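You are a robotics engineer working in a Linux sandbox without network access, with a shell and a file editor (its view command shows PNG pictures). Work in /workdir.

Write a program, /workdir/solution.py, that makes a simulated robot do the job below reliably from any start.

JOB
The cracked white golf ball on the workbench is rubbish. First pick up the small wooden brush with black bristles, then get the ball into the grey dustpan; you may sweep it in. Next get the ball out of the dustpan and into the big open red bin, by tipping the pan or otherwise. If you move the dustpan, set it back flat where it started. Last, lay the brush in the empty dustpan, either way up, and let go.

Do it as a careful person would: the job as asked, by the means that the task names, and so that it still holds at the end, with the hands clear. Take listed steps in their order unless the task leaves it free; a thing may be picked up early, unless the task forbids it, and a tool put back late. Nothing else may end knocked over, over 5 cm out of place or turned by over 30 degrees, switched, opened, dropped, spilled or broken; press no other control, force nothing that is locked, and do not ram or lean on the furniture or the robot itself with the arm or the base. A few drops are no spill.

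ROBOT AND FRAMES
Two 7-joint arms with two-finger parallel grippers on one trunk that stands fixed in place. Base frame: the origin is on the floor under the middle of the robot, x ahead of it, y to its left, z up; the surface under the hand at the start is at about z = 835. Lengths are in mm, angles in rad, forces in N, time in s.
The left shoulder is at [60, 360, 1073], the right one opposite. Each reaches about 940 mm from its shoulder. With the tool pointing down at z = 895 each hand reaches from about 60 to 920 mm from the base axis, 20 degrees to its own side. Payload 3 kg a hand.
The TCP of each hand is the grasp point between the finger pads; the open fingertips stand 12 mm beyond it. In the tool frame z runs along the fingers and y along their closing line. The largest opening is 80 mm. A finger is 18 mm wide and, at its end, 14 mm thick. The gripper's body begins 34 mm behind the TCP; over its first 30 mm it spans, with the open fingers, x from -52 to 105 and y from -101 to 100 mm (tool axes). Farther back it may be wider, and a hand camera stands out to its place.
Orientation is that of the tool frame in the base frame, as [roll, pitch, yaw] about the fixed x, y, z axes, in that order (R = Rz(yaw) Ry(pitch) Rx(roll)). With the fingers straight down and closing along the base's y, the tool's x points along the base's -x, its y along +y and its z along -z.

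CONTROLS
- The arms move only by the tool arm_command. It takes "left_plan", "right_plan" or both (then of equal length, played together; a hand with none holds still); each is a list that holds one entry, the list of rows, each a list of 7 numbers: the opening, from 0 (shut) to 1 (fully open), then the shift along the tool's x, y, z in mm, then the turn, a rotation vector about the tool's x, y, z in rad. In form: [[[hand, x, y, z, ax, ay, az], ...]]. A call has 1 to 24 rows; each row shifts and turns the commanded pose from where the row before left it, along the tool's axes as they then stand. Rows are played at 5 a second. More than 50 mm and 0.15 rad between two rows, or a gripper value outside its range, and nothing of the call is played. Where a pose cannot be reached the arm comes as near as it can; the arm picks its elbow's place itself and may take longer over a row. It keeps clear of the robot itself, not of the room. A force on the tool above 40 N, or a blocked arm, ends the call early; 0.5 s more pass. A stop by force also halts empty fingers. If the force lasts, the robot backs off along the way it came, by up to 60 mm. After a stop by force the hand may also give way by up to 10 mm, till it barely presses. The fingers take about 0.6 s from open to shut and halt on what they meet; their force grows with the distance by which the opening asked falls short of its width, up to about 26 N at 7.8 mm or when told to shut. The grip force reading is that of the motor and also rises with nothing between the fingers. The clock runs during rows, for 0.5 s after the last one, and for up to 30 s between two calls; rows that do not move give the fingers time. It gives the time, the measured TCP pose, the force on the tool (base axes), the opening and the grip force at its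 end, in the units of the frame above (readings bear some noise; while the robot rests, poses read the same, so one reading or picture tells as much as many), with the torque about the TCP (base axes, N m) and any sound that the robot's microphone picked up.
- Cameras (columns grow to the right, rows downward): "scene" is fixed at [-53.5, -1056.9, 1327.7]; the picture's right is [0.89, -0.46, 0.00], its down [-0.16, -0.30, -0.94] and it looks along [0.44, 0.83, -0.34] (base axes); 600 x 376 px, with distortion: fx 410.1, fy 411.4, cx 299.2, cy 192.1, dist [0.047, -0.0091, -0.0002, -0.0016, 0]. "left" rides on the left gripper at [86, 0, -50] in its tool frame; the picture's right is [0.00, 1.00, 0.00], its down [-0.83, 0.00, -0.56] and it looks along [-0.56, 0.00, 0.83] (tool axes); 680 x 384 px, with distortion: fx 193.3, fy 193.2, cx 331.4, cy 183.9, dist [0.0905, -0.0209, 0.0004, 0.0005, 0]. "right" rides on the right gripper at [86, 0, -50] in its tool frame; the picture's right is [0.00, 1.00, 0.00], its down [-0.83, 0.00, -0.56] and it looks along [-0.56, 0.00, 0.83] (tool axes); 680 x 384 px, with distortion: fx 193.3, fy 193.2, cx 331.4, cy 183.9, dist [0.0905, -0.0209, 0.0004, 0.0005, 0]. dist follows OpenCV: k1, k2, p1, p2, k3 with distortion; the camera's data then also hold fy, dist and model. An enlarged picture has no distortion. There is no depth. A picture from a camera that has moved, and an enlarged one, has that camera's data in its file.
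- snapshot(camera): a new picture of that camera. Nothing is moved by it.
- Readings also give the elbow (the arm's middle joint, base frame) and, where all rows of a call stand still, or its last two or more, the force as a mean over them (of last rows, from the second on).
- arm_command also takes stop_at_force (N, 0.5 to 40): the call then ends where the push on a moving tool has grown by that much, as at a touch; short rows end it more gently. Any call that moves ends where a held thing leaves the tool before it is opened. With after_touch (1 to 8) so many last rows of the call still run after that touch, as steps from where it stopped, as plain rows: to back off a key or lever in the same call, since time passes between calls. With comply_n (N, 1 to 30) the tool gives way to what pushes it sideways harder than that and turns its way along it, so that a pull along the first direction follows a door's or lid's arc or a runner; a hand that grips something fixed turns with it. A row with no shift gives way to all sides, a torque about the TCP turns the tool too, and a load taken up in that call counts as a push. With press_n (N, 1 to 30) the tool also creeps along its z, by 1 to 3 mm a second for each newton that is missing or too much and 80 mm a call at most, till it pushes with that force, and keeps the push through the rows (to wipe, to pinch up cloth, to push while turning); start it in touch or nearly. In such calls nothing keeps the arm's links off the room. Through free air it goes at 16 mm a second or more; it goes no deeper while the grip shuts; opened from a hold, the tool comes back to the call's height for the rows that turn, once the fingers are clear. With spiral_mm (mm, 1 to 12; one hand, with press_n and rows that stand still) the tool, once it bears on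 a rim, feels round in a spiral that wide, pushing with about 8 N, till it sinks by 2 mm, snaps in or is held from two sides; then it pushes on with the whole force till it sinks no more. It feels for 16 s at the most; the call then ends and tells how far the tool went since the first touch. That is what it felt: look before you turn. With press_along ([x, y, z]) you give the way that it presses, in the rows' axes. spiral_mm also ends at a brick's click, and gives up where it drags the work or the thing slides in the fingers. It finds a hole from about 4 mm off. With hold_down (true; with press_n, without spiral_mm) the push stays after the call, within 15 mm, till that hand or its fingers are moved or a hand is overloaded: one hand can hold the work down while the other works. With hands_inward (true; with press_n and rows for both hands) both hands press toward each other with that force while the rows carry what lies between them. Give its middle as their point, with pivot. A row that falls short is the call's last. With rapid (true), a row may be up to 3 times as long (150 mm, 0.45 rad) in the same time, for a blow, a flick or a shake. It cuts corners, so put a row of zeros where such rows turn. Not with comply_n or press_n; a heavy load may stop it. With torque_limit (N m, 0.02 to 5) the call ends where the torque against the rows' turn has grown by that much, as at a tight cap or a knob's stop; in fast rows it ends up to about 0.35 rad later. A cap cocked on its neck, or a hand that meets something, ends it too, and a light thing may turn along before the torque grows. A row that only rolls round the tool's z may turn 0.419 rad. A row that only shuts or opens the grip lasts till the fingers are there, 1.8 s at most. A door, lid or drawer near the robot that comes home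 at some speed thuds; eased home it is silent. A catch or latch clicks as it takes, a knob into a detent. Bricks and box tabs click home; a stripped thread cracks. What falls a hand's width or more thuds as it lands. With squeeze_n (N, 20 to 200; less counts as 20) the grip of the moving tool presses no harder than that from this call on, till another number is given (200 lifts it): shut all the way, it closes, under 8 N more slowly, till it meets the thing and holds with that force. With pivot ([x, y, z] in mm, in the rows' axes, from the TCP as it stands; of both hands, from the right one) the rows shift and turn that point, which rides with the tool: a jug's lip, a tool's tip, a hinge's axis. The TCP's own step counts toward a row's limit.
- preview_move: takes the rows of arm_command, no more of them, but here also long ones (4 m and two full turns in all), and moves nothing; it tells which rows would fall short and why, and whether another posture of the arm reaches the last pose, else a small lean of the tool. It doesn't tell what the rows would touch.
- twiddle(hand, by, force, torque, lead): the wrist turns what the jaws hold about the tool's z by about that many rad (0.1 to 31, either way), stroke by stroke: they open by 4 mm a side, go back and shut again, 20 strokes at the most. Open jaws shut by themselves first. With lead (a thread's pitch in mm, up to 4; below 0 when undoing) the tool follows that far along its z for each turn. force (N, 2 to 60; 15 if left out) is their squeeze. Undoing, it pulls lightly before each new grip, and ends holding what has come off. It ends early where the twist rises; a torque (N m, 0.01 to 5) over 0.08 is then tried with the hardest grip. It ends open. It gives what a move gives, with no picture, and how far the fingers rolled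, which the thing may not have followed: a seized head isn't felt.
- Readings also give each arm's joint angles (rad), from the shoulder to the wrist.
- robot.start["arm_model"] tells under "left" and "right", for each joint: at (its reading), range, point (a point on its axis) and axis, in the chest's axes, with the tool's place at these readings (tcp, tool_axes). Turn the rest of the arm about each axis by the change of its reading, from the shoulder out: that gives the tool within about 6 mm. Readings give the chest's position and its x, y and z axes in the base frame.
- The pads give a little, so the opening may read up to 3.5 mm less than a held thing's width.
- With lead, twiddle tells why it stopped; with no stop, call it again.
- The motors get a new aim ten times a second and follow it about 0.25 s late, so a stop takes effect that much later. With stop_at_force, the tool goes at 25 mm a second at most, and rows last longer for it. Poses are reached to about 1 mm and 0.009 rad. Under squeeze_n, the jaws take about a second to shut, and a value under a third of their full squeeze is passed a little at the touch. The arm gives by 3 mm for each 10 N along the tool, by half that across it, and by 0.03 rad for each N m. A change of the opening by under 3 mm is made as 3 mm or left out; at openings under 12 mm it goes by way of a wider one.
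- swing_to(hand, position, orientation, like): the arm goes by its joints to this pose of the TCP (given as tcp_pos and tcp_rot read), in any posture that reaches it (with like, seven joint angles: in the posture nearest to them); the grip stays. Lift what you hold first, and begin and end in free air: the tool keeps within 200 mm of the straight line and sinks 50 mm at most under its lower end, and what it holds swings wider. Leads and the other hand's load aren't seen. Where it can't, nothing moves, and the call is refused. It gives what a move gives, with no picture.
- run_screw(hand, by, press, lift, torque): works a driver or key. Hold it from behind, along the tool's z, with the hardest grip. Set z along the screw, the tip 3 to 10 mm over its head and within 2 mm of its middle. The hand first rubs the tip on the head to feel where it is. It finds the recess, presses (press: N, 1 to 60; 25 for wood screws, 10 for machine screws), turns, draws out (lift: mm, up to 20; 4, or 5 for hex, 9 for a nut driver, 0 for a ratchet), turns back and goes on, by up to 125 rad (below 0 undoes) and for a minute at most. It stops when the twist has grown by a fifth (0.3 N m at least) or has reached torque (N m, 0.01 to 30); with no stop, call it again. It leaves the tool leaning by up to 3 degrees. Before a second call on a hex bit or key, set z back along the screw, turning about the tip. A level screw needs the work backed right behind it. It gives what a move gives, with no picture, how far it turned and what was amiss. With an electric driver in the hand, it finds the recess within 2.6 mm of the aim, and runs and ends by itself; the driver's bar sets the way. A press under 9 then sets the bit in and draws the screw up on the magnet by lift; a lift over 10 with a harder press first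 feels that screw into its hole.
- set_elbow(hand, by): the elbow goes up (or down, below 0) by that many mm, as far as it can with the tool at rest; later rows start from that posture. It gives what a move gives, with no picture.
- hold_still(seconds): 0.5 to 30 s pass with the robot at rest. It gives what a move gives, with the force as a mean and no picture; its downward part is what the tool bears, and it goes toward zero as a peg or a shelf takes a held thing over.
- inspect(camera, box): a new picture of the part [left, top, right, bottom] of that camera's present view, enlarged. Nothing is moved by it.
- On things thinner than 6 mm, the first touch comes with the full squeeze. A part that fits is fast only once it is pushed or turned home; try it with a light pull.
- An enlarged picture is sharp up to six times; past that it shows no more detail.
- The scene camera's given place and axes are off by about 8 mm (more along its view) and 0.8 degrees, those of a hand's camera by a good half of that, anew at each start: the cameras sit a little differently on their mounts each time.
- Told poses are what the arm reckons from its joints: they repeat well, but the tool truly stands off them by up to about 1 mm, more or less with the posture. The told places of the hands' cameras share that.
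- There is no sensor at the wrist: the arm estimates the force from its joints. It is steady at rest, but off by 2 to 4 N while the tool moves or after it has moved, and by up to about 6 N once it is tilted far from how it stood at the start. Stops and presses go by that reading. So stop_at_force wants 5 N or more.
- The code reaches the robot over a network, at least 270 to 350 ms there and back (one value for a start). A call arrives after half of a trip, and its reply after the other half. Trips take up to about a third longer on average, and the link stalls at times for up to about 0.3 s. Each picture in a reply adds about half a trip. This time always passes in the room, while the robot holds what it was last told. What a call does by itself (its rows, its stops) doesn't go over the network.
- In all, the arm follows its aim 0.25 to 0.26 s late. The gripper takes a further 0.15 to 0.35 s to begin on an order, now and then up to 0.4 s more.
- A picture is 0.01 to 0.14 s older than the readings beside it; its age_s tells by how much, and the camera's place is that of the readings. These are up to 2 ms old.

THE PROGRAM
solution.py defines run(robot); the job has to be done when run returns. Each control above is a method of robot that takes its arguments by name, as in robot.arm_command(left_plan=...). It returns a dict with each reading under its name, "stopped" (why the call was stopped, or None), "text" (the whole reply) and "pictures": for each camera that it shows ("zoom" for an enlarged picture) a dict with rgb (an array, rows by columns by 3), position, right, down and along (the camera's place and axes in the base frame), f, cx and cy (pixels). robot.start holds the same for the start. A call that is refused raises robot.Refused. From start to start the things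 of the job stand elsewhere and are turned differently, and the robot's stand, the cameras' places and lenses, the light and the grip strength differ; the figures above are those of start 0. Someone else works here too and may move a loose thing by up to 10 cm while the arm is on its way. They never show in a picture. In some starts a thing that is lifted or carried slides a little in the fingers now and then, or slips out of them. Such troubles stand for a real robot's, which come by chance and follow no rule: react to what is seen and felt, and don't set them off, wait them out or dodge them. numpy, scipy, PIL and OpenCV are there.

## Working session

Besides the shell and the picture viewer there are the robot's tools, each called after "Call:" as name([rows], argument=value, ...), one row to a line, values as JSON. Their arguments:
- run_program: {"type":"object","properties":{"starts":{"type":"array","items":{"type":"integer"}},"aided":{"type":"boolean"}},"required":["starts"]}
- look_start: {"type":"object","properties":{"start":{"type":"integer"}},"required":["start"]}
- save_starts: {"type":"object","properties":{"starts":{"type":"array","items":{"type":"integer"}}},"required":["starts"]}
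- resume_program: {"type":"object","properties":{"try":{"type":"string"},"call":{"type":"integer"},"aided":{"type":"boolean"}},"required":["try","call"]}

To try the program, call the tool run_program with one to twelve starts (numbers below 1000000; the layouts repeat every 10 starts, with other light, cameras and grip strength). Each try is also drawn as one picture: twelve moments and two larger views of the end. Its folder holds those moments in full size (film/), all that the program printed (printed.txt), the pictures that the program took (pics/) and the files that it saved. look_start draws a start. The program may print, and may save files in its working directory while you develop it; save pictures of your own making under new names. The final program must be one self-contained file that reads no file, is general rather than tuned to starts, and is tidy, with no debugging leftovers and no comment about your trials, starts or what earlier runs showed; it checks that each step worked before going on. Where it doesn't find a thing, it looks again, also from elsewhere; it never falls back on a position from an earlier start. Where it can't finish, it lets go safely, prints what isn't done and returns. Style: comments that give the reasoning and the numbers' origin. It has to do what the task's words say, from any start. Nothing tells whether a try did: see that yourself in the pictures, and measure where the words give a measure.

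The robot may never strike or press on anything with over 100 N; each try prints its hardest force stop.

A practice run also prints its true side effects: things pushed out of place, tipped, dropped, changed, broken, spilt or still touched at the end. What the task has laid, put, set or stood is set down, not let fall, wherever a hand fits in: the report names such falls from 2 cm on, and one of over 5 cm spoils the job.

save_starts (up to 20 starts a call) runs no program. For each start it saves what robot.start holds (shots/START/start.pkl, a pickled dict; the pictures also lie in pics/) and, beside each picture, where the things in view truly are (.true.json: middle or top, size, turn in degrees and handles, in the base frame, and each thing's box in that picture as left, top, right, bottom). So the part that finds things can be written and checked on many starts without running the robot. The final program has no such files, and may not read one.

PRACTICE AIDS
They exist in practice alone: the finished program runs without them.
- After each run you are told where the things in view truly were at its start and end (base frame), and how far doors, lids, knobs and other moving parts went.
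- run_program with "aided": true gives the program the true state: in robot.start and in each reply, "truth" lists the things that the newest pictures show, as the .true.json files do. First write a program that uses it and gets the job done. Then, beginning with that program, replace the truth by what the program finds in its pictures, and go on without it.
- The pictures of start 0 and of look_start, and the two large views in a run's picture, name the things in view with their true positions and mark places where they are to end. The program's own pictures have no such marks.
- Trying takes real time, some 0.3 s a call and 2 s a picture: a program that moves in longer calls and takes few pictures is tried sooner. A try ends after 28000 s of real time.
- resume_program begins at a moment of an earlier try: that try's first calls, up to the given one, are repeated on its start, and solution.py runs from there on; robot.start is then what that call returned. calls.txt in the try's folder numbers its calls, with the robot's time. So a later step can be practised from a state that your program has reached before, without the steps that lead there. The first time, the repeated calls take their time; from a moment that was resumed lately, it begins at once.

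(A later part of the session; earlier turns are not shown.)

```bash
cd /workdir && md5sum solution.py && sed -n 420,800p solution.py
```

```text
9616a066cdede093b2b4d2aadc267145  solution.py
        seen = seen.all((0, 2))
        shown += seen.sum()
        found.append(np.column_stack([local, normals, shift, noise])[seen & (edge.max(1) > 0.15)])
    return np.vstack(found), shown


def refine(shape, views, pose, freedom):
    """Pull the outline onto the nearest edges; gives the pose and its quality from 0 to 1.
    `freedom` is how far each of the pose's six numbers may plausibly be off; it also holds
    what the pictures leave undecided."""
    freedom = np.asarray(freedom, float) * shape.shows
    free = np.diag(freedom)[freedom > 0]
    for reach in np.array([1.3, 0.8, 0.4, 0.25]) * shape.step:
        found, _ = edges(shape, views, pose, reach)
        if len(found) < 8:
            return pose, 0.0
        local, normals, shift, noise = found[:, :3], found[:, 3:6], found[:, 6], found[:, 7]

        def misfit(change):
            moved = to_base(pose + change @ free, local) - to_base(pose, local)
            sunk = np.maximum(BENCH - to_base(pose + change @ free, shape.points)[:, 2], 0)
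            return np.r_[((moved * normals).sum(1) - shift) / noise, sunk, change]

        pose = pose + least_squares(misfit, np.zeros(len(free)), loss="cauchy").x @ free
    # A look-alike of another size has the colour, but edges on only a part of the outline.
    found, shown = edges(shape, views, pose, 0.4 * shape.step)
    on_edge = (np.abs(found[:, 6]) < 1.3 * found[:, 7]).sum() / max(shown, 1)
    return pose, on_edge * np.sqrt(score(shape, views, pose, 0.3 * shape.step)[0])


def find(shape, views, places, attitudes, freedom, seeds=()):
    """Best pose and its quality among all places (x, y, z of the ground) and attitudes
    (height over the ground, yaw, pitch, roll), and from the given poses."""
    def colour_at(places, offsets):
        points = places[:, None] + offsets + [0, 0, attitudes[:, 0].mean() + shape.corners[:, 2].mean()]
        seen, colour = np.array([view.sample([view.colours[shape.colour]], points)
                                 for view in views]).swapaxes(0, 1)
        return (colour * seen).sum((0, 2)) / np.maximum(seen.sum((0, 2)), 1)

    # Only the likeliest places are scored, which bounds the time taken. Wide areas may have the
    # thing's colour too, as the floor has the pan's, so among equals it counts that it ends all round.
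    places = places[colour_at(places, 0) > 0.3]
    outside = ring(np.linalg.norm(shape.corners[:, :2], axis=1).max() + shape.step, 12)
    likely = colour_at(places, 0) - 0.1 * colour_at(places, outside)
    count = max(500, 15000 // len(attitudes))
    places = np.pad(places[np.argsort(-likely)[:count]], ((0, 0), (0, 3)))
    poses = (places[:, None] + np.pad(attitudes, ((0, 0), (2, 0)))).reshape(-1, 6)
    starts = list(seeds)
    if len(poses):
        scores = np.concatenate([score(shape, views, batch, shape.step)
                                 for batch in np.array_split(poses, len(poses) // 2000 + 1)])
        for _ in range(6):      # the best few that differ, since near-symmetries score alike
            best = poses[scores.argmax()]
            starts.append(best)
            scores[(np.linalg.norm(poses[:, :3] - best[:3], axis=1) < 25 + shape.step)
                   & (np.cos(poses[:, 3:] - best[3:]).min(1) > 0.9)] = -1
    return max((refine(shape, views, start, freedom) for start in starts),
               key=lambda fit: fit[1], default=(None, 0.0))


# ---------------------------------------------------------------- arms

# A hand's pose is that of its tool turned half round about y: with no turn the fingers point
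# down, z points up and the camera is on the -x side, towards the robot.
FLIP = np.diag([-1.0, 1.0, -1.0])
SIDE = {"left": 1, "right": -1}
OPEN = 80.0
CRUISE = BENCH + 260    # a level for the empty hand, above the bin (156) and the clutter within reach

# A thing in the fingers: its pose and corners in the hand's frame, and the hand's pitch with it level.
Load = namedtuple("Load", "shape pose corners pitch")


class Trouble(Exception):
    """A step did not go as planned. `cost` is how much of the step's patience that uses up."""
    cost = 3


class Short(Trouble):
    """An arm did not get to its goal."""


class Cramped(Trouble):
    """No pose for handling a thing is both clear and in reach."""


class Lost(Trouble):
    """A full search found nothing, and a further one will hardly do better."""
    cost = 8


class Slip(Trouble):
    """A thing left the fingers. That comes by chance, so it is worth many tries."""
    cost = 1

    def __init__(self, shape, hand, pose):
        super().__init__(f"the {shape.name} slipped out of the {hand} hand")
        self.shape, self.pose = shape, pose


def easy_yaw(hand, position):
    """The yaw that leaves the wrist in the middle of its range, which is 2.6 rad either way."""
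    return np.arctan2(position[1] - 360 * SIDE[hand], position[0] - 60) - 0.8 * SIDE[hand]


def unwind(hand, pose):
    """The same pose, with its yaw counted as the wrist has to turn."""
    middle = easy_yaw(hand, pose)
    return np.r_[pose[:3], middle + wrap(pose[3] - middle), pose[4:]]


def shifted(pose, shift):
    return np.r_[to_base(pose, shift), pose[3:]]


def raised(pose, height):
    return pose + [0, 0, height, 0, 0, 0]


def hand_boxes(opening):
    """Lowest and highest corners of the fingers' sweep and of the body. All go on upwards, so
    what clears them also clears a straight way in and out. The sizes are the given ones, but
    for the fingers' slant from 14 to 26 mm thick, which is measured from a picture."""
    fingers = [[[-10, -opening / 2 - thick, z], [10, opening / 2 + thick, 300]]
               for z, thick in ((-12, 15), (5, 20), (12, 26))]
    return [*fingers, [[-105, -101, 34], [52, 101, 300]]]


def clearance(points, pose, boxes):
    """Least distance of the points from the boxes of a hand at this pose; below 0 if inside."""
    local = to_local(pose, points[np.abs(points[:, :2] - pose[:2]).max(1) < 250])[:, None]
    boxes = np.array(boxes, float)
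    gaps = np.maximum(boxes[:, 0] - local, local - boxes[:, 1])
    return (np.linalg.norm(np.maximum(gaps, 0), axis=2) + np.minimum(gaps.max(2), 0)).min(initial=100)


class Arms:
    """Moves the hands through poses and watches what they hold."""

    def __init__(self, robot):
        self.robot, self.reading = robot, robot.start
        self.asked = dict.fromkeys(SIDE, OPEN)
        self.load = dict.fromkeys(SIDE)

    def pose(self, hand):
        turn = Rotation.from_euler("xyz", self.reading[hand + "_tcp_rot"]).as_matrix()
        return unwind(hand, pose_of(self.reading[hand + "_tcp_pos"], turn @ FLIP))

    def opening(self, hand):
        return self.reading[hand + "_opening"]

    def plan(self, hand, poses):
        """The rows that lead from where the hand stands through these poses."""
        rows = []
        for a, b in zip([self.pose(hand), *poses], poses):
            turn = Rotation.from_matrix(axes(a).T @ axes(b)).as_rotvec()
            rows.append(np.r_[self.asked[hand] / OPEN, FLIP @ to_local(a, b[:3]), FLIP @ turn].tolist())
        return {hand + "_plan": [rows]}

    def can_reach(self, hand, poses):
        way = np.linspace(self.pose(hand), poses[0], 6)[1:]     # short turns keep their sense
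        preview = self.robot.preview_move(**self.plan(hand, [*way, *poses[1:]]))
        return "every row is in reach" in preview["text"]

    def command(self, hand, poses, **options):
        """Play one call, and check that both hands still hold their loads."""
        self.reading = self.robot.arm_command(**self.plan(hand, poses), **options)
        for holder, load in self.load.items():
            told = f"({holder} hand): the held thing left" in (self.reading["stopped"] or "")
            if load and (told or self.opening(holder) < 25):    # both things are over 35 mm wide
                self.load[holder] = None
                raise Slip(load.shape, holder, self.pose(holder))

    def move(self, hand, goals, step, feel=None):
        """Go straight from goal to goal, `step` mm a row. With `feel`, stop at a touch of that
        many N; gives whether that happened."""
        poses, last = [], self.pose(hand)
        for goal in goals:      # a row may turn by 0.15 rad, and a call has up to 24 rows
            count = max(np.linalg.norm((goal - last)[:3]) / step, np.abs(goal - last)[3:].sum() / 0.13)
            poses += list(np.linspace(last, goal, int(np.ceil(count)) + 1)[1:])
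            last = goal
        options = {"stop_at_force": feel} if feel else {}
        for first in range(0, len(poses), 24):
            batch = poses[first:first + 24]
            self.command(hand, batch, **options)
            if self.reading["stopped"]:
                if feel:
                    return True
                raise Trouble(self.reading["stopped"])
            miss = self.pose(hand) - batch[-1]      # poses are reached to 1 mm and 0.01 rad
            if np.linalg.norm(miss[:3]) > 5 or np.abs(wrap(miss[3:])).max() > 0.06:
                raise Short(f"the {hand} hand fell short of its goal")
        return False

    def grip(self, hand, opening):
        self.asked[hand] = opening
        self.command(hand, [self.pose(hand)])

    def clear_of(self, hand, pose, obstacles):
        """The pose, raised until hand and load clear the obstacles."""
        boxes, load = hand_boxes(OPEN), self.load[hand]
        if load:        # a thing may sag in the fingers, by about half the pads' length
            boxes.append([load.corners.min(0) - [0, 0, 12], load.corners.max(0)])
        while clearance(obstacles, pose, boxes) < 18:       # for lag and for errors of sight
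            pose = raised(pose, 5)
        return pose

    def travel(self, hand, goal, obstacles):
        """Go to the goal over all obstacles. An empty hand stays high; a load stays as low as
        it can, where a slip does the least harm."""
        start, load = self.pose(hand), self.load[hand]
        count = max(np.linalg.norm((goal - start)[:2]) / 20, np.abs(goal - start)[3:].sum() / 0.12)
        way = np.linspace(start, goal, int(count) + 2)
        way[:, 2] = min(start[2], goal[2]) if load else min(max(start[2], goal[2]), CRUISE)
        z = np.array([self.clear_of(hand, pose, obstacles)[2] for pose in way])
        if load:        # one hill with no dips, begun a step early because the arm cuts corners
            z = maximum_filter1d(z, 3)
            way[:, 2] = np.minimum(np.maximum.accumulate(z), np.maximum.accumulate(z[::-1])[::-1])
        else:
            self.asked[hand] = OPEN
            way = way[[0, -1]]
            way[:, 2] = np.maximum([start[2], goal[2]], z.max())
        above = self.clear_of(hand, goal, obstacles)
        self.move(hand, [*way, above], step=15 if load else 40)
        if above[2] > goal[2] and self.move(hand, [goal], step=10, feel=10):
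            raise Trouble(f"the {hand} hand touched something")


# ---------------------------------------------------------------- the job

# Survey poses of the left hand, mirrored for the right: (x, y, z, yaw, pitch). They are over
# 300 mm above the bench and differ in place and turn, as the calibration needs.
SURVEY = [(450, 300, 1250, 0, 0.25), (520, 230, 1150, -0.9, 0), (470, 120, 1140, -0.45, 0.45),
          (480, 400, 1200, 0.9, 0.3), (520, 330, 1160, 0, 0.6)]
HOVER = 145     # a look from this far over a thing takes in 130 mm all round it
NEAR = 60       # this far before a grasp the way is straight; the fingers still clear the pan's walls
LOW = 30        # a load is carried this far over the ground, which allows for its sagging
LIFTED = 55     # the brush waits at this height, plainly picked up
CELL = 10       # of the bench's map
PATIENCE = 16   # with each step, in the troubles' costs

# The least quality of fit that tells a thing from others of its colour, whose edges match only
# a part of its outline. Where a thing is already known to lie, FAMILIAR times that will do.
SURE = {BALL: 0.45, BRUSH: 0.5, PAN: 0.45, BIN: 0.45}
FAMILIAR = 0.67
PLAIN = 0.68    # a brush that leans keeps about half its outline, so this well it fits only flat
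SLIDE = [12, 12, 0, 0.2, 0, 0]          # the freedom of a fit for a thing that rests flat
TUMBLE = [12, 12, 12, 0.2, 0.3, 0.4]    # and for one that may lean on something

# Attitudes (height, yaw, pitch, roll), in steps that move a thing's ends by about its own step.
HALF_TURN = np.arange(0, np.pi, 0.15)
ACROSS = [-np.pi / 2, np.pi / 2]
FLAT = {BALL: grid([BALL_RADIUS], [0], [0], [0]),
        BRUSH: grid([19], HALF_TURN, [0], [0]),
        PAN: grid([0], np.arange(0, 2 * np.pi, 0.2), [0], [0]),
        BIN: grid([0], np.arange(0, 2 * np.pi, 0.2), [0], [0])}
# A fall may leave the brush on a side (at 85 degrees, as the bristles are narrower than the
# back), on its back, or leaning on a wall of the pan by an end or by an edge.
ROLLS = [-1.48, 1.48, np.pi]
FALLEN = [(grid([21], HALF_TURN, [0], ROLLS), SLIDE),
          (grid([42], HALF_TURN, [-0.35, 0.35], [0]), TUMBLE),
          (grid([35], HALF_TURN, [0], [-2.4, -0.7, 0.7, 2.4]), TUMBLE),
          (grid([42], HALF_TURN, [-0.35, 0.35], ROLLS), TUMBLE)]

# What the opening may read with the thing well held: the pads give by up to 3.5 mm, and the
# brush is 46 mm wide, or 38 mm on its side.
WIDTHS = {BALL: (38, 45), BRUSH: (32, 50)}
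# Where things are set down, and a cost. In the pan midway between comb and ridge, or nearer the
# lip if the hand needs the room. It fits in the bin only with its body in the middle, which
# puts the TCP 26.5 mm to one side.
SPOTS = {PAN: [(12, 0, 0, 0), (40, 0, 0, 5)], BIN: [(-26.5, 6, 0, 0), (26.5, 6, 0, 0)]}
# Straight ways into the pan, square to its walls; at the back midway between handle and side.
# Each is a start, an end, and how far a brush that falls on the wall may get: the side walls
# slope, and throw it towards the lip.
LANES = [[(230, 0, 0), (12, 0, 0), (230, 0, 0)],
         *([(12, 230 * side, 0), (12, 0, 0), (130, 121 * side, 0)] for side in (-1, 1)),
         *([(-200, 67 * side, 0), (12, 67 * side, 0), (-160, 67 * side, 0)] for side in (-1, 1))]


def apart(shape, a, b):
    """About how far the thing's ends lie apart in these two poses."""
    turn = wrap(a[3] - b[3], np.pi if shape is BRUSH else 2 * np.pi)
    return np.linalg.norm(a[:3] - b[:3]) + abs(turn) * shape.corners[:, 0].max()


def on_side(pose):
    return abs(np.sin(pose[5])) > 0.7


class Job:
    def __init__(self, robot):
        self.robot, self.arms = robot, Arms(robot)
        self.mount, self.wood = {}, {}          # per camera
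        self.at = {}                            # the last known pose of each thing
        self.pan_home = None
        self.hand = {}                          # which hand takes the ball, which the brush
        self.clutter = np.empty((0, 3))
        self.free_cells = self.free_radius = self.front_edge = None

    # ------------------------------------------------------------ seeing

    def picture(self, hand, margin=5):
        """A new view, with the hand's own fingers, body and load masked out."""
        view = View(self.robot.snapshot(camera=hand)["pictures"][hand])
        view.correct(self.mount.get(hand, np.zeros(6)))
        pose, half, load = self.arms.pose(hand), self.arms.opening(hand) / 2, self.arms.load[hand]
        for side in (-1, 1):
            view.hide(to_base(pose, grid([-10, 10], [side * half, side * (half + 18)], [-12, 34])), margin)
        if load:
            view.hide(to_base(pose, load.corners), 2 * margin)
        # The body's near edge runs across the picture; the fingers' links stand out just above it.
        view.usable[int(view.project(to_base(pose, [[-33, 0, 34]]))[0, 1]) - 12:] = 0
        return view

    def look(self, hand):
        """A new view of a calibrated camera, with its materials told apart."""
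        view = self.picture(hand)
        in_pan, in_bin = (vessel in self.at and view.covered_by(to_base(self.at[vessel], vessel.points))
                          for vessel in (PAN, BIN))
        view.classify(self.wood[hand], in_pan, in_bin)
        return view

    def inside(self, vessel, points):
        _, low, high = FLOORS[vessel]
        local = to_local(self.at[vessel], points)[..., :2]
        return ((local > low) & (local < high)).all(-1)

    def ground(self, points):
        """The height of what a thing at each of these points would rest on."""
        return BENCH + sum(self.inside(vessel, points) * FLOORS[vessel][0]
                           for vessel in FLOORS if vessel in self.at)

    def places(self, shape, reach=np.inf):
        """Where to seek a thing: within the arms' reach, and this near to its last place."""
        places = grid(np.arange(200, 900, shape.step), np.arange(-850, 850, shape.step), [BENCH])
        if shape in self.at:
            places = places[np.linalg.norm(places[:, :2] - self.at[shape][:2], axis=1) < reach]
        if shape not in FLOORS:
            places[:, 2] = self.ground(places)
        return places

    def spot(self, shape, views, reach, sure):
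        """Seek a thing in the views, lying as usual or as last seen; note it if found.
        It takes several views to tell other ways of lying apart."""
        seeds = [self.at[shape]] if shape in self.at else []
        places = self.places(shape, reach)
        pose, quality = find(shape, views, places, FLAT[shape], SLIDE, seeds)
        for attitudes, freedom in FALLEN:
            if shape is BRUSH and len(views) > 1 and quality < PLAIN:
                pose, quality = max((pose, quality), find(shape, views, places, attitudes, freedom),
                                    key=lambda fit: fit[1])
        if shape is BALL and quality > 0 and self.ground(pose[:3]) > BENCH:
            sure = SURE[BALL] * FAMILIAR    # the vessels shade it, but hold no look-alike
        if quality >= sure:
            self.at[shape] = pose
        return quality >= sure

    def tour(self, hand, offset, take):
        """Pictures from the survey poses, shifted by this much."""
        views = []
        for x, y, z, yaw, pitch in SURVEY:
            self.travel(hand, [x - offset, SIDE[hand] * (y + offset), z - offset, SIDE[hand] * yaw, pitch, 0])
            views.append(take(hand))
        return views

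    def survey(self):
        """Calibrate both cameras, find the four things and map the rest of the bench."""
        for hand in SIDE:
            self.park(hand)
        views = []
        for offset in (0, 40, -40):
            for hand in SIDE:
                if hand in self.mount:
                    views += self.tour(hand, offset, self.look)
                    continue
                # Until the mount is known, the fingers may show 25 px from where they should.
                new = self.tour(hand, offset, lambda camera: self.picture(camera, margin=25))
                mount = calibrate(new)
                if mount is not None:
                    self.mount[hand], self.wood[hand] = mount, new[0].wood_tones()
                    for view in new:
```

```bash
cd /workdir && sed -n 800,1194p solution.py
```

```text
                    for view in new:
                        view.classify(self.wood[hand])
                    views += new
            # Ball and brush are small from here; they get a closer look before they are touched.
            if len(self.mount) == 2 and all(
                    self.spot(shape, views, np.inf, SURE[shape] * (1 if shape in FLOORS else FAMILIAR))
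                    for shape in (BIN, PAN, BRUSH, BALL)):
                self.map_bench(views)
                self.pan_home = self.at[PAN]
                self.hand[BALL], self.hand[BRUSH] = sorted(SIDE, key=lambda h: -SIDE[h] * self.at[BIN][1])
                return
        raise Lost("could not find all of ball, brush, dustpan and bin")

    def map_bench(self, views):
        """Map the free wood, and the clutter: whatever no view can see wood through."""
        for view in views:
            for shape, corners in [*((shape, shape.corners) for shape in self.at), (PAN, PAN_HANDLE)]:
                if shape is not BRUSH:      # its place will be free once it is picked up
                    view.hide(to_base(self.at[shape], corners))
        xs, ys, zs = np.arange(150, 1000, CELL), np.arange(-950, 950, CELL), BENCH + np.arange(0, 160, CELL)
        points = np.stack(np.meshgrid(xs, ys, zs, indexing="ij"), -1)
        seen, wood = np.array([view.sample([view.colours["wood"]], points) for view in views]).swapaxes(0, 1)
        votes, voters = (seen * wood > 0.5).sum(0), seen.sum(0)
        # The bench is the largest stretch that most views call wood; a warm-lit floor fools a few.
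        parts, _ = label(binary_opening((votes > 0.6 * voters)[..., 0], iterations=2))
        bench = parts == np.bincount(parts[parts > 0], minlength=2).argmax()
        behind_edge = np.cumsum(bench, axis=0) > 3
        solid = (votes == 0) & (voters >= 2) & behind_edge[..., None]
        self.clutter = points[np.logical_and.accumulate(solid, axis=2)]
        self.free_cells = points[..., 0, :][bench]
        self.free_radius = CELL * distance_transform_edt(bench)[bench]
        self.front_edge = np.percentile(self.free_cells[:, 0], 2)

    def locate(self, shape, hand):
        """Find a thing that is about to be used or checked, widening the search as needed."""
        for attempt in range(3):
            if attempt:
                self.search_bench(shape, 30 * (attempt - 1))
            x, y, z = self.at[shape][:3]
            z += shape.corners[:, 2].max() + HOVER + 50 * attempt
            easy = easy_yaw(hand, [x, y])
            along = easy + wrap(self.at[shape][3] - easy, np.pi)
            if shape is BALL:
                along = np.clip(self.arms.pose(hand)[3], easy - 2, easy + 2)
            # First from above and along it; then also at a slant from two sides, which gives depth.
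            # A vessel always gets all three, since the hand has only a few mm to spare in it.
            above, slanted = [(z, along, 0)], [(z + 30, easy - 0.8, 0.3), (z + 30, easy + 0.8, 0.3)]
            views = []
            for stances in [above + slanted] if shape in FLOORS else [above, slanted]:
                for stance in stances:
                    with suppress(Short):       # any place near there will do for a look
                        self.travel_over(hand, np.r_[x, y, stance, 0])
                    views.append(self.look(hand))
                if self.spot(shape, views, 250, PLAIN if shape is BRUSH and len(views) == 1 else SURE[shape]):
                    return
        raise Lost(f"could not find the {shape.name}")

    def search_bench(self, shape, offset):
        """Seek a thing all over the bench, with each camera whose hand is empty."""
        for hand in SIDE:
            self.make_room(hand)
        views = [view for hand in SIDE if not self.arms.load[hand]
                 for view in self.tour(hand, offset, self.look)]
        if views:
            self.spot(shape, views, np.inf, SURE[shape] * FAMILIAR)

    def note_below(self, shape, pose):
        """A thing that has left the hand at this pose is first sought right under it."""
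        height = self.ground(pose[:3]) + FLAT[shape][0, 0]
        self.at[shape] = np.r_[pose[:2], height, pose[3] * (shape is BRUSH), 0, 0]

    # ------------------------------------------------------------ moving

    def lying(self):
        """The things that are not in a hand."""
        held = [load.shape for load in self.arms.load.values() if load]
        return [shape for shape in self.at if shape not in held]

    def obstacles(self, but=None, clutter_up_to=np.inf):
        """Points on everything that a hand could run into."""
        return np.vstack([self.clutter[self.clutter[:, 2] <= BENCH + clutter_up_to],
                          *(to_base(self.at[shape], RIMS[shape])
                            for shape in self.lying() if shape is not but)])

    def travel(self, hand, goal):
        self.arms.travel(hand, unwind(hand, np.array(goal, float)), self.obstacles())

    def travel_over(self, hand, goal):
        """Go to the goal, or as low over it as is clear."""
        self.travel(hand, self.arms.clear_of(hand, goal, self.obstacles()))

    def park(self, hand):
        x, y, z, yaw, pitch = SURVEY[0]
        self.travel(hand, [x, SIDE[hand] * y, z, yaw, pitch, 0])

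    def resting(self, hand, x, y, yaw):
        """The hand's pose at which its load would rest level on the ground at this place."""
        load = self.arms.load[hand]
        pose = np.array([x, y, 0, yaw, load.pitch, 0])
        corners = to_base(pose, load.corners)
        pose[:3] += [*(pose[:2] - corners[:, :2].mean(0)), self.ground(pose[:3]) - corners[:, 2].min()]
        return pose

    def free_place(self, hand, beyond=-np.inf):
        """A resting pose on open bench nearby, at least this far out on the hand's own side."""
        pose = self.arms.pose(hand)
        cost = (0.1 * np.linalg.norm(self.free_cells[:, :2] - pose[:2], axis=1)
                - np.minimum(self.free_radius, 110)         # half the brush, and room to tumble
                + 2 * np.maximum(beyond - SIDE[hand] * self.free_cells[:, 1], 0))
        x, y, _ = self.free_cells[cost.argmin()]
        easy = easy_yaw(hand, [x, y])
        return self.resting(hand, x, y, np.clip(pose[3], easy - 2, easy + 2))

    def make_room(self, hand):
        """Get a hand out of the other's way; with a load it waits low over open bench."""
        if not self.arms.load[hand]:
            self.park(hand)
            return
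        # Each hand reaches up to 146 mm sideways from its TCP.
        beyond = 330 + max(SIDE[hand] * self.at[shape][1] for shape in self.lying() if shape is not BIN)
        self.travel_over(hand, raised(self.free_place(hand, beyond), LIFTED))

    def choose(self, shape, options):
        """Of (pose, opening, cost) for handling a thing, the one in reach that best weighs
        room against cost. A cost of 1 is worth 1 mm of room."""
        hand, ranked = self.hand[shape], []
        present = self.arms.pose(hand)[3]
        # The map gives only an upper bound of the clutter's height, so its top counts for less.
        certain = self.obstacles(but=shape, clutter_up_to=30)
        for pose, opening, cost in options:
            pose, boxes = unwind(hand, pose), hand_boxes(opening)
            lowest = min(to_base(pose, grid(*zip(*box)))[:, 2].min() for box in boxes)
            # Room past 12 mm gains nothing; over the ground, whose height is known, 5 mm will do.
            room = min(clearance(certain, pose, boxes), lowest - self.ground(pose[:3]) + 7, 12)
            strain = abs(pose[3] - easy_yaw(hand, pose))
            if strain < 2.2 and room > -3:      # the boxes are a little larger than the hand
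                room += 0.15 * np.clip(clearance(self.clutter, pose, boxes), -12, 12)
                ranked.append((cost - room + 0.8 * strain + 0.5 * abs(pose[3] - present), pose, opening))
        for _, pose, opening in sorted(ranked, key=lambda option: option[0])[:12]:
            if self.arms.can_reach(hand, [shifted(pose, [0, 0, NEAR]), pose]):
                return pose, opening
        if self.arms.load[hand]:
            self.set_aside(hand)    # so that the next try can take it another way
        raise Cramped(f"the {hand} hand has no room to handle the {shape.name}")

    # ------------------------------------------------------------ handling

    def plan_grasp(self, shape):
        """The hand's pose and opening for taking the thing where it was last seen."""
        pose = self.at[shape]
        long_axis, upward = axes(pose)[:, 0], axes(pose)[2, 2]
        if shape is BALL:
            middle, turns = pose[:3] + [0, 0, 1], [(yaw, 0) for yaw in np.arange(0, 2 * np.pi, np.pi / 12)]
        else:           # across the wooden back, whose middle is 10 mm off the brush's
            middle = pose[:3] + [0, 0, 10 * upward]
            turns = [(np.arctan2(y, x), -np.arcsin(z)) for x, y, z in (long_axis, -long_axis)]
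        # For room the hand may lean, grip higher, open less, or grip the brush off its middle.
        offsets, lean_cost = ([0], 10) if shape is BALL else ([0, -20, 20, -40, 40], 20)
        options = [(shifted(np.r_[middle + offset * long_axis, yaw, slope + lean, 0], [0, 0, higher]),
                    opening,
                    lean_cost * abs(lean) + 0.5 * higher + 0.1 * (OPEN - opening) + 0.15 * abs(offset))
                   for yaw, slope in turns for lean in (0, -0.2, 0.2, 0.4, 0.6)
                   for higher in (0, 4, 8) for opening in (OPEN, 64, 54) for offset in offsets]
        return self.choose(shape, options)

    def pick(self, shape):
        """Take up a thing that has just been located."""
        hand, before = self.hand[shape], None
        # Someone may be moving it just now: go down only when two close looks agree.
        for _ in range(10):
            try:
                grasp, opening = self.plan_grasp(shape)
            except Cramped:
                if shape is BRUSH:
                    self.drag_clear()
                raise
            near = shifted(grasp, [0, 0, NEAR])
            self.travel(hand, near)
            if not self.spot(shape, [self.look(hand)], 130, SURE[shape] * FAMILIAR):
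                raise Trouble(f"lost sight of the {shape.name}")
            if before is not None and apart(shape, before, self.at[shape]) < 4:
                break
            before = self.at[shape]
        else:
            raise Trouble(f"the {shape.name} does not lie still")
        if opening < OPEN:
            self.arms.grip(hand, opening)
        if not self.arms.move(hand, [grasp], step=3, feel=8):     # slowly, as a stop comes late
            self.arms.grip(hand, 0)
            narrowest, widest = WIDTHS[shape]
            if narrowest < self.arms.opening(hand) < widest:
                held = pose_in(grasp, self.at[shape])
                # The pads square the brush up; its width tells by which faces they hold it.
                held[5] -= wrap(held[5] - np.pi / 2 * (self.arms.opening(hand) < 41.5), np.pi)
                pitch = 0 if shape is BALL else -held[4] * np.cos(held[3])
                self.arms.load[hand] = Load(shape, held, to_base(held, shape.corners), pitch)
            else:
                self.arms.grip(hand, opening)
        if not self.arms.load[hand]:
            self.arms.move(hand, [near], step=10)
            raise Trouble(f"the fingers missed the {shape.name}")
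        self.arms.move(hand, [shifted(grasp, [0, 0, LOW])], step=10)

    def set_down(self, hand, goal, opening):
        """Lower the load from above until it touches, let go and rise. If it is stopped on
        the way it stays in the hand, and False is given."""
        above, load = self.arms.pose(hand), self.arms.load[hand]
        # The last part goes slowly, and begins high enough for a load that has sagged.
        # At the latest it ends where the fingertips would touch.
        if not self.arms.move(hand, [raised(goal, 22)], step=10, feel=10):
            self.arms.move(hand, [np.r_[goal[:2], self.ground(goal[:3]) + 13, goal[3:]]], step=2, feel=6)
        down = self.arms.pose(hand)[2] < goal[2] + 30
        if down:
            self.arms.load[hand] = None
            self.at[load.shape] = pose_from(goal, load.pose if load.shape is BRUSH else np.zeros(6))
            self.arms.grip(hand, opening)
        self.arms.move(hand, [above], step=15)
        return down

    def unmoved(self, vessel, hand):
        """One close view is less exact than the survey; it only tells if the vessel is still there."""
        pose, quality = refine(vessel, [self.look(hand)], self.at[vessel], SLIDE)
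        return quality > SURE[vessel] * FAMILIAR and apart(vessel, pose, self.at[vessel]) < 12

    def way_into_pan(self, hand, goal):
        """Two poses that carry the brush over a wall end first. Should it slip there, the fingers
        can get at both its sides, which they could not if it lay along the wall."""
        here = self.arms.pose(hand)

        def cost(lane):     # the way there, and the risk of a fall over the bench's front edge
            risk = max(self.front_edge + 80 - lane[:, 0].min(), 0)      # 80 is half the brush
            return np.linalg.norm(lane[0, :2] - here[:2]) + 10 * risk

        start, end, _ = min((to_base(self.at[PAN], lane) for lane in LANES), key=cost)
        x, y, _ = end - start
        wanted = 0.9 * goal[3] + 0.1 * easy_yaw(hand, goal)     # of two equal turns, the easier
        yaw = wanted + wrap(np.arctan2(y, x) - wanted, np.pi)
        return [np.r_[point[:2], goal[2] + LOW, yaw, goal[4:]] for point in (start, end)]

    def put(self, shape, vessel):
        """Set the held thing down on the vessel's floor, after a last look at the vessel.
        That look is always the ball hand's, since the brush fills its own camera's view."""
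        hand, watcher = self.hand[shape], self.hand[BALL]
        for just_located in (False, True, True):
            pose = self.at[vessel]
            # The brush fits across the pan; for the ball the hand may stand any way.
            turns = np.arange(8) * np.pi / 4 if shape is BALL else ACROSS
            options = [(self.resting(hand, *to_base(pose, spot)[:2], pose[3] + turn), OPEN, cost)
                       for *spot, cost in SPOTS[vessel] for turn in turns]
            goal, opening = self.choose(shape, options)
            way = [raised(goal, vessel.corners[:, 2].max() + 25 if shape is BALL else LOW)]
            arrived = self.inside(vessel, self.arms.pose(hand)[:3])
            if shape is BRUSH and not arrived:
                way = self.way_into_pan(hand, goal) + way
            self.travel_over(hand, way[0])
            if arrived or just_located or self.unmoved(vessel, watcher):
                for pose in way[1:]:
                    self.travel_over(hand, pose)
                if self.set_down(hand, goal, opening):
                    return
            self.make_room(self.hand[BRUSH])
            self.locate(vessel, watcher)
            if shape is BRUSH:
                self.park(watcher)
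        raise Trouble(f"could not set the {shape.name} down in the {vessel.name}")

    def set_aside(self, hand):
        """Set the load down on open bench."""
        goal = self.free_place(hand)
        self.travel_over(hand, raised(goal, LOW))
        if not self.set_down(hand, goal, OPEN):
            raise Trouble("found no free place to let go")

    def stroke(self, offset, shift):
        """Press the fingertips lightly on the brush, this far off its middle, and draw them along."""
        hand, pose = self.hand[BRUSH], self.at[BRUSH]
        gap = 16        # under 12 mm the fingers would flick open at each new order
        top = pose[:3] + offset + [0, 0, 21 + 12]       # half the brush, and the fingertips' length
        start, _ = self.choose(BRUSH, [(np.r_[top, pose[3] + turn, 0, 0], gap, 0) for turn in ACROSS])
        self.travel(hand, raised(start, LOW))
        self.arms.grip(hand, gap)
        if self.arms.move(hand, [raised(start, -10)], step=2, feel=5):
            parts = ramp(np.arange(24), 2, 23)      # the first rows stand still while the push builds up
            way = self.arms.pose(hand) + np.outer(parts, [*shift, 0, 0, 0])
            self.arms.command(hand, list(way), press_n=4)
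        self.arms.move(hand, [raised(self.arms.pose(hand), NEAR)], step=10)

    def drag_clear(self):
        """Slide the brush a little way off whatever keeps the fingers from its sides."""
        pose, obstacles = self.at[BRUSH], self.obstacles(but=BRUSH, clutter_up_to=30)
        box = [BRUSH.corners.min(0), BRUSH.corners.max(0) + [0, 0, 100]]

        def room(shift):
            moved = np.r_[pose[:3] + shift, pose[3], 0, 0]
            return min(clearance(obstacles, moved, [box]), moved[0] - self.front_edge - 30)

        self.stroke(np.zeros(3), max(ring(35, 8, pose[3]), key=room))       # 35 mm let a finger in

    def turn_flat(self):
        """A brush that was taken up lying on a side is rolled onto its back, and taken again.
        That is done on the bench, because on the pan's smooth floor it would only slide."""
        hand = self.hand[BRUSH]
        for _ in range(3):
            if not on_side(self.arms.load[hand].pose):
                return
            self.set_aside(hand)
            self.locate(BRUSH, hand)
            if on_side(self.at[BRUSH]):
                # From the wooden back's upper edge to well past the lower one, which it rolls round.
                ahead = unit(axes(self.at[BRUSH])[:, 2] * [1, 1, 0])
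                self.stroke(12 * ahead, 48 * ahead)
                self.locate(BRUSH, hand)
            self.pick(BRUSH)

    def lies_in(self, shape, vessel):
        pose = self.at[shape]
        if shape is BALL:
            return self.inside(vessel, pose[:3])
        flat = abs(axes(pose)[2, 2]) > 0.97     # within 14 degrees, either way up
        return flat and self.inside(vessel, to_base(pose, shape.corners)).all()

    # ------------------------------------------------------------ the steps

    def take_brush(self):
        hand = self.hand[BRUSH]
        if not self.arms.load[hand]:
            self.make_room(self.hand[BALL])
            self.locate(BRUSH, hand)
            self.pick(BRUSH)
        self.make_room(hand)

    def deliver(self, shape, vessel):
        """Bring a thing into a vessel, from the hand or from wherever it lies, and see it there."""
        hand, other = self.hand[shape], self.hand[BRUSH if shape is BALL else BALL]
        self.make_room(other)
        if not self.arms.load[hand]:
            self.locate(shape, hand)
            # The ball may get there in any way; a brush that fell in has yet to be laid there.
            if shape is BALL and self.lies_in(shape, vessel):
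                return
            self.pick(shape)
        if shape is BRUSH:
            self.turn_flat()
        self.put(shape, vessel)
        self.locate(shape, hand)
        if not self.unmoved(vessel, hand):
            self.locate(vessel, hand)
        if not self.lies_in(shape, vessel):
            raise Trouble(f"the {shape.name} does not lie in the {vessel.name}")

    def ball_to_pan(self):
        if not any(self.arms.load.values()):    # the brush comes first, also after a slip
            self.take_brush()
        self.deliver(BALL, PAN)

    def pan_displaced(self):
        """Whether the pan, as last seen, is off its first place by more than sight can explain."""
        return self.pan_home is not None and apart(PAN, self.pan_home, self.at[PAN]) > 25

    def persist(self, step):
        """Try a step until it works. Each try begins by looking at how things now stand."""
        patience = PATIENCE
        while patience > 0:
            try:
                step()
                return True
            except (Trouble, self.robot.Refused) as trouble:
                print(f"Trouble: {trouble}")
                patience -= getattr(trouble, "cost", Trouble.cost)
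                if isinstance(trouble, Slip):
                    self.note_below(trouble.shape, trouble.pose)
        return False

    def withdraw(self, hand):
        """Set down what the hand still holds on open bench, and raise it clear."""
        if self.arms.load[hand]:
            self.set_aside(hand)
        self.park(hand)


def run(robot):
    job = Job(robot)
    steps = [("find the things", job.survey),
             ("pick up the brush", job.take_brush),
             ("get the ball into the dustpan", job.ball_to_pan),
             ("get the ball into the bin", lambda: job.deliver(BALL, BIN)),
             ("lay the brush in the dustpan", lambda: job.deliver(BRUSH, PAN))]
    while steps and job.persist(steps[0][1]):
        steps.pop(0)
    for hand in SIDE:
        job.persist(lambda: job.withdraw(hand))
    undone = [name for name, _ in steps]
    if job.pan_displaced():
        undone.append("have the dustpan back where it started")
    print("Not done: " + "; ".join(undone) if undone else "The job is done.")
```

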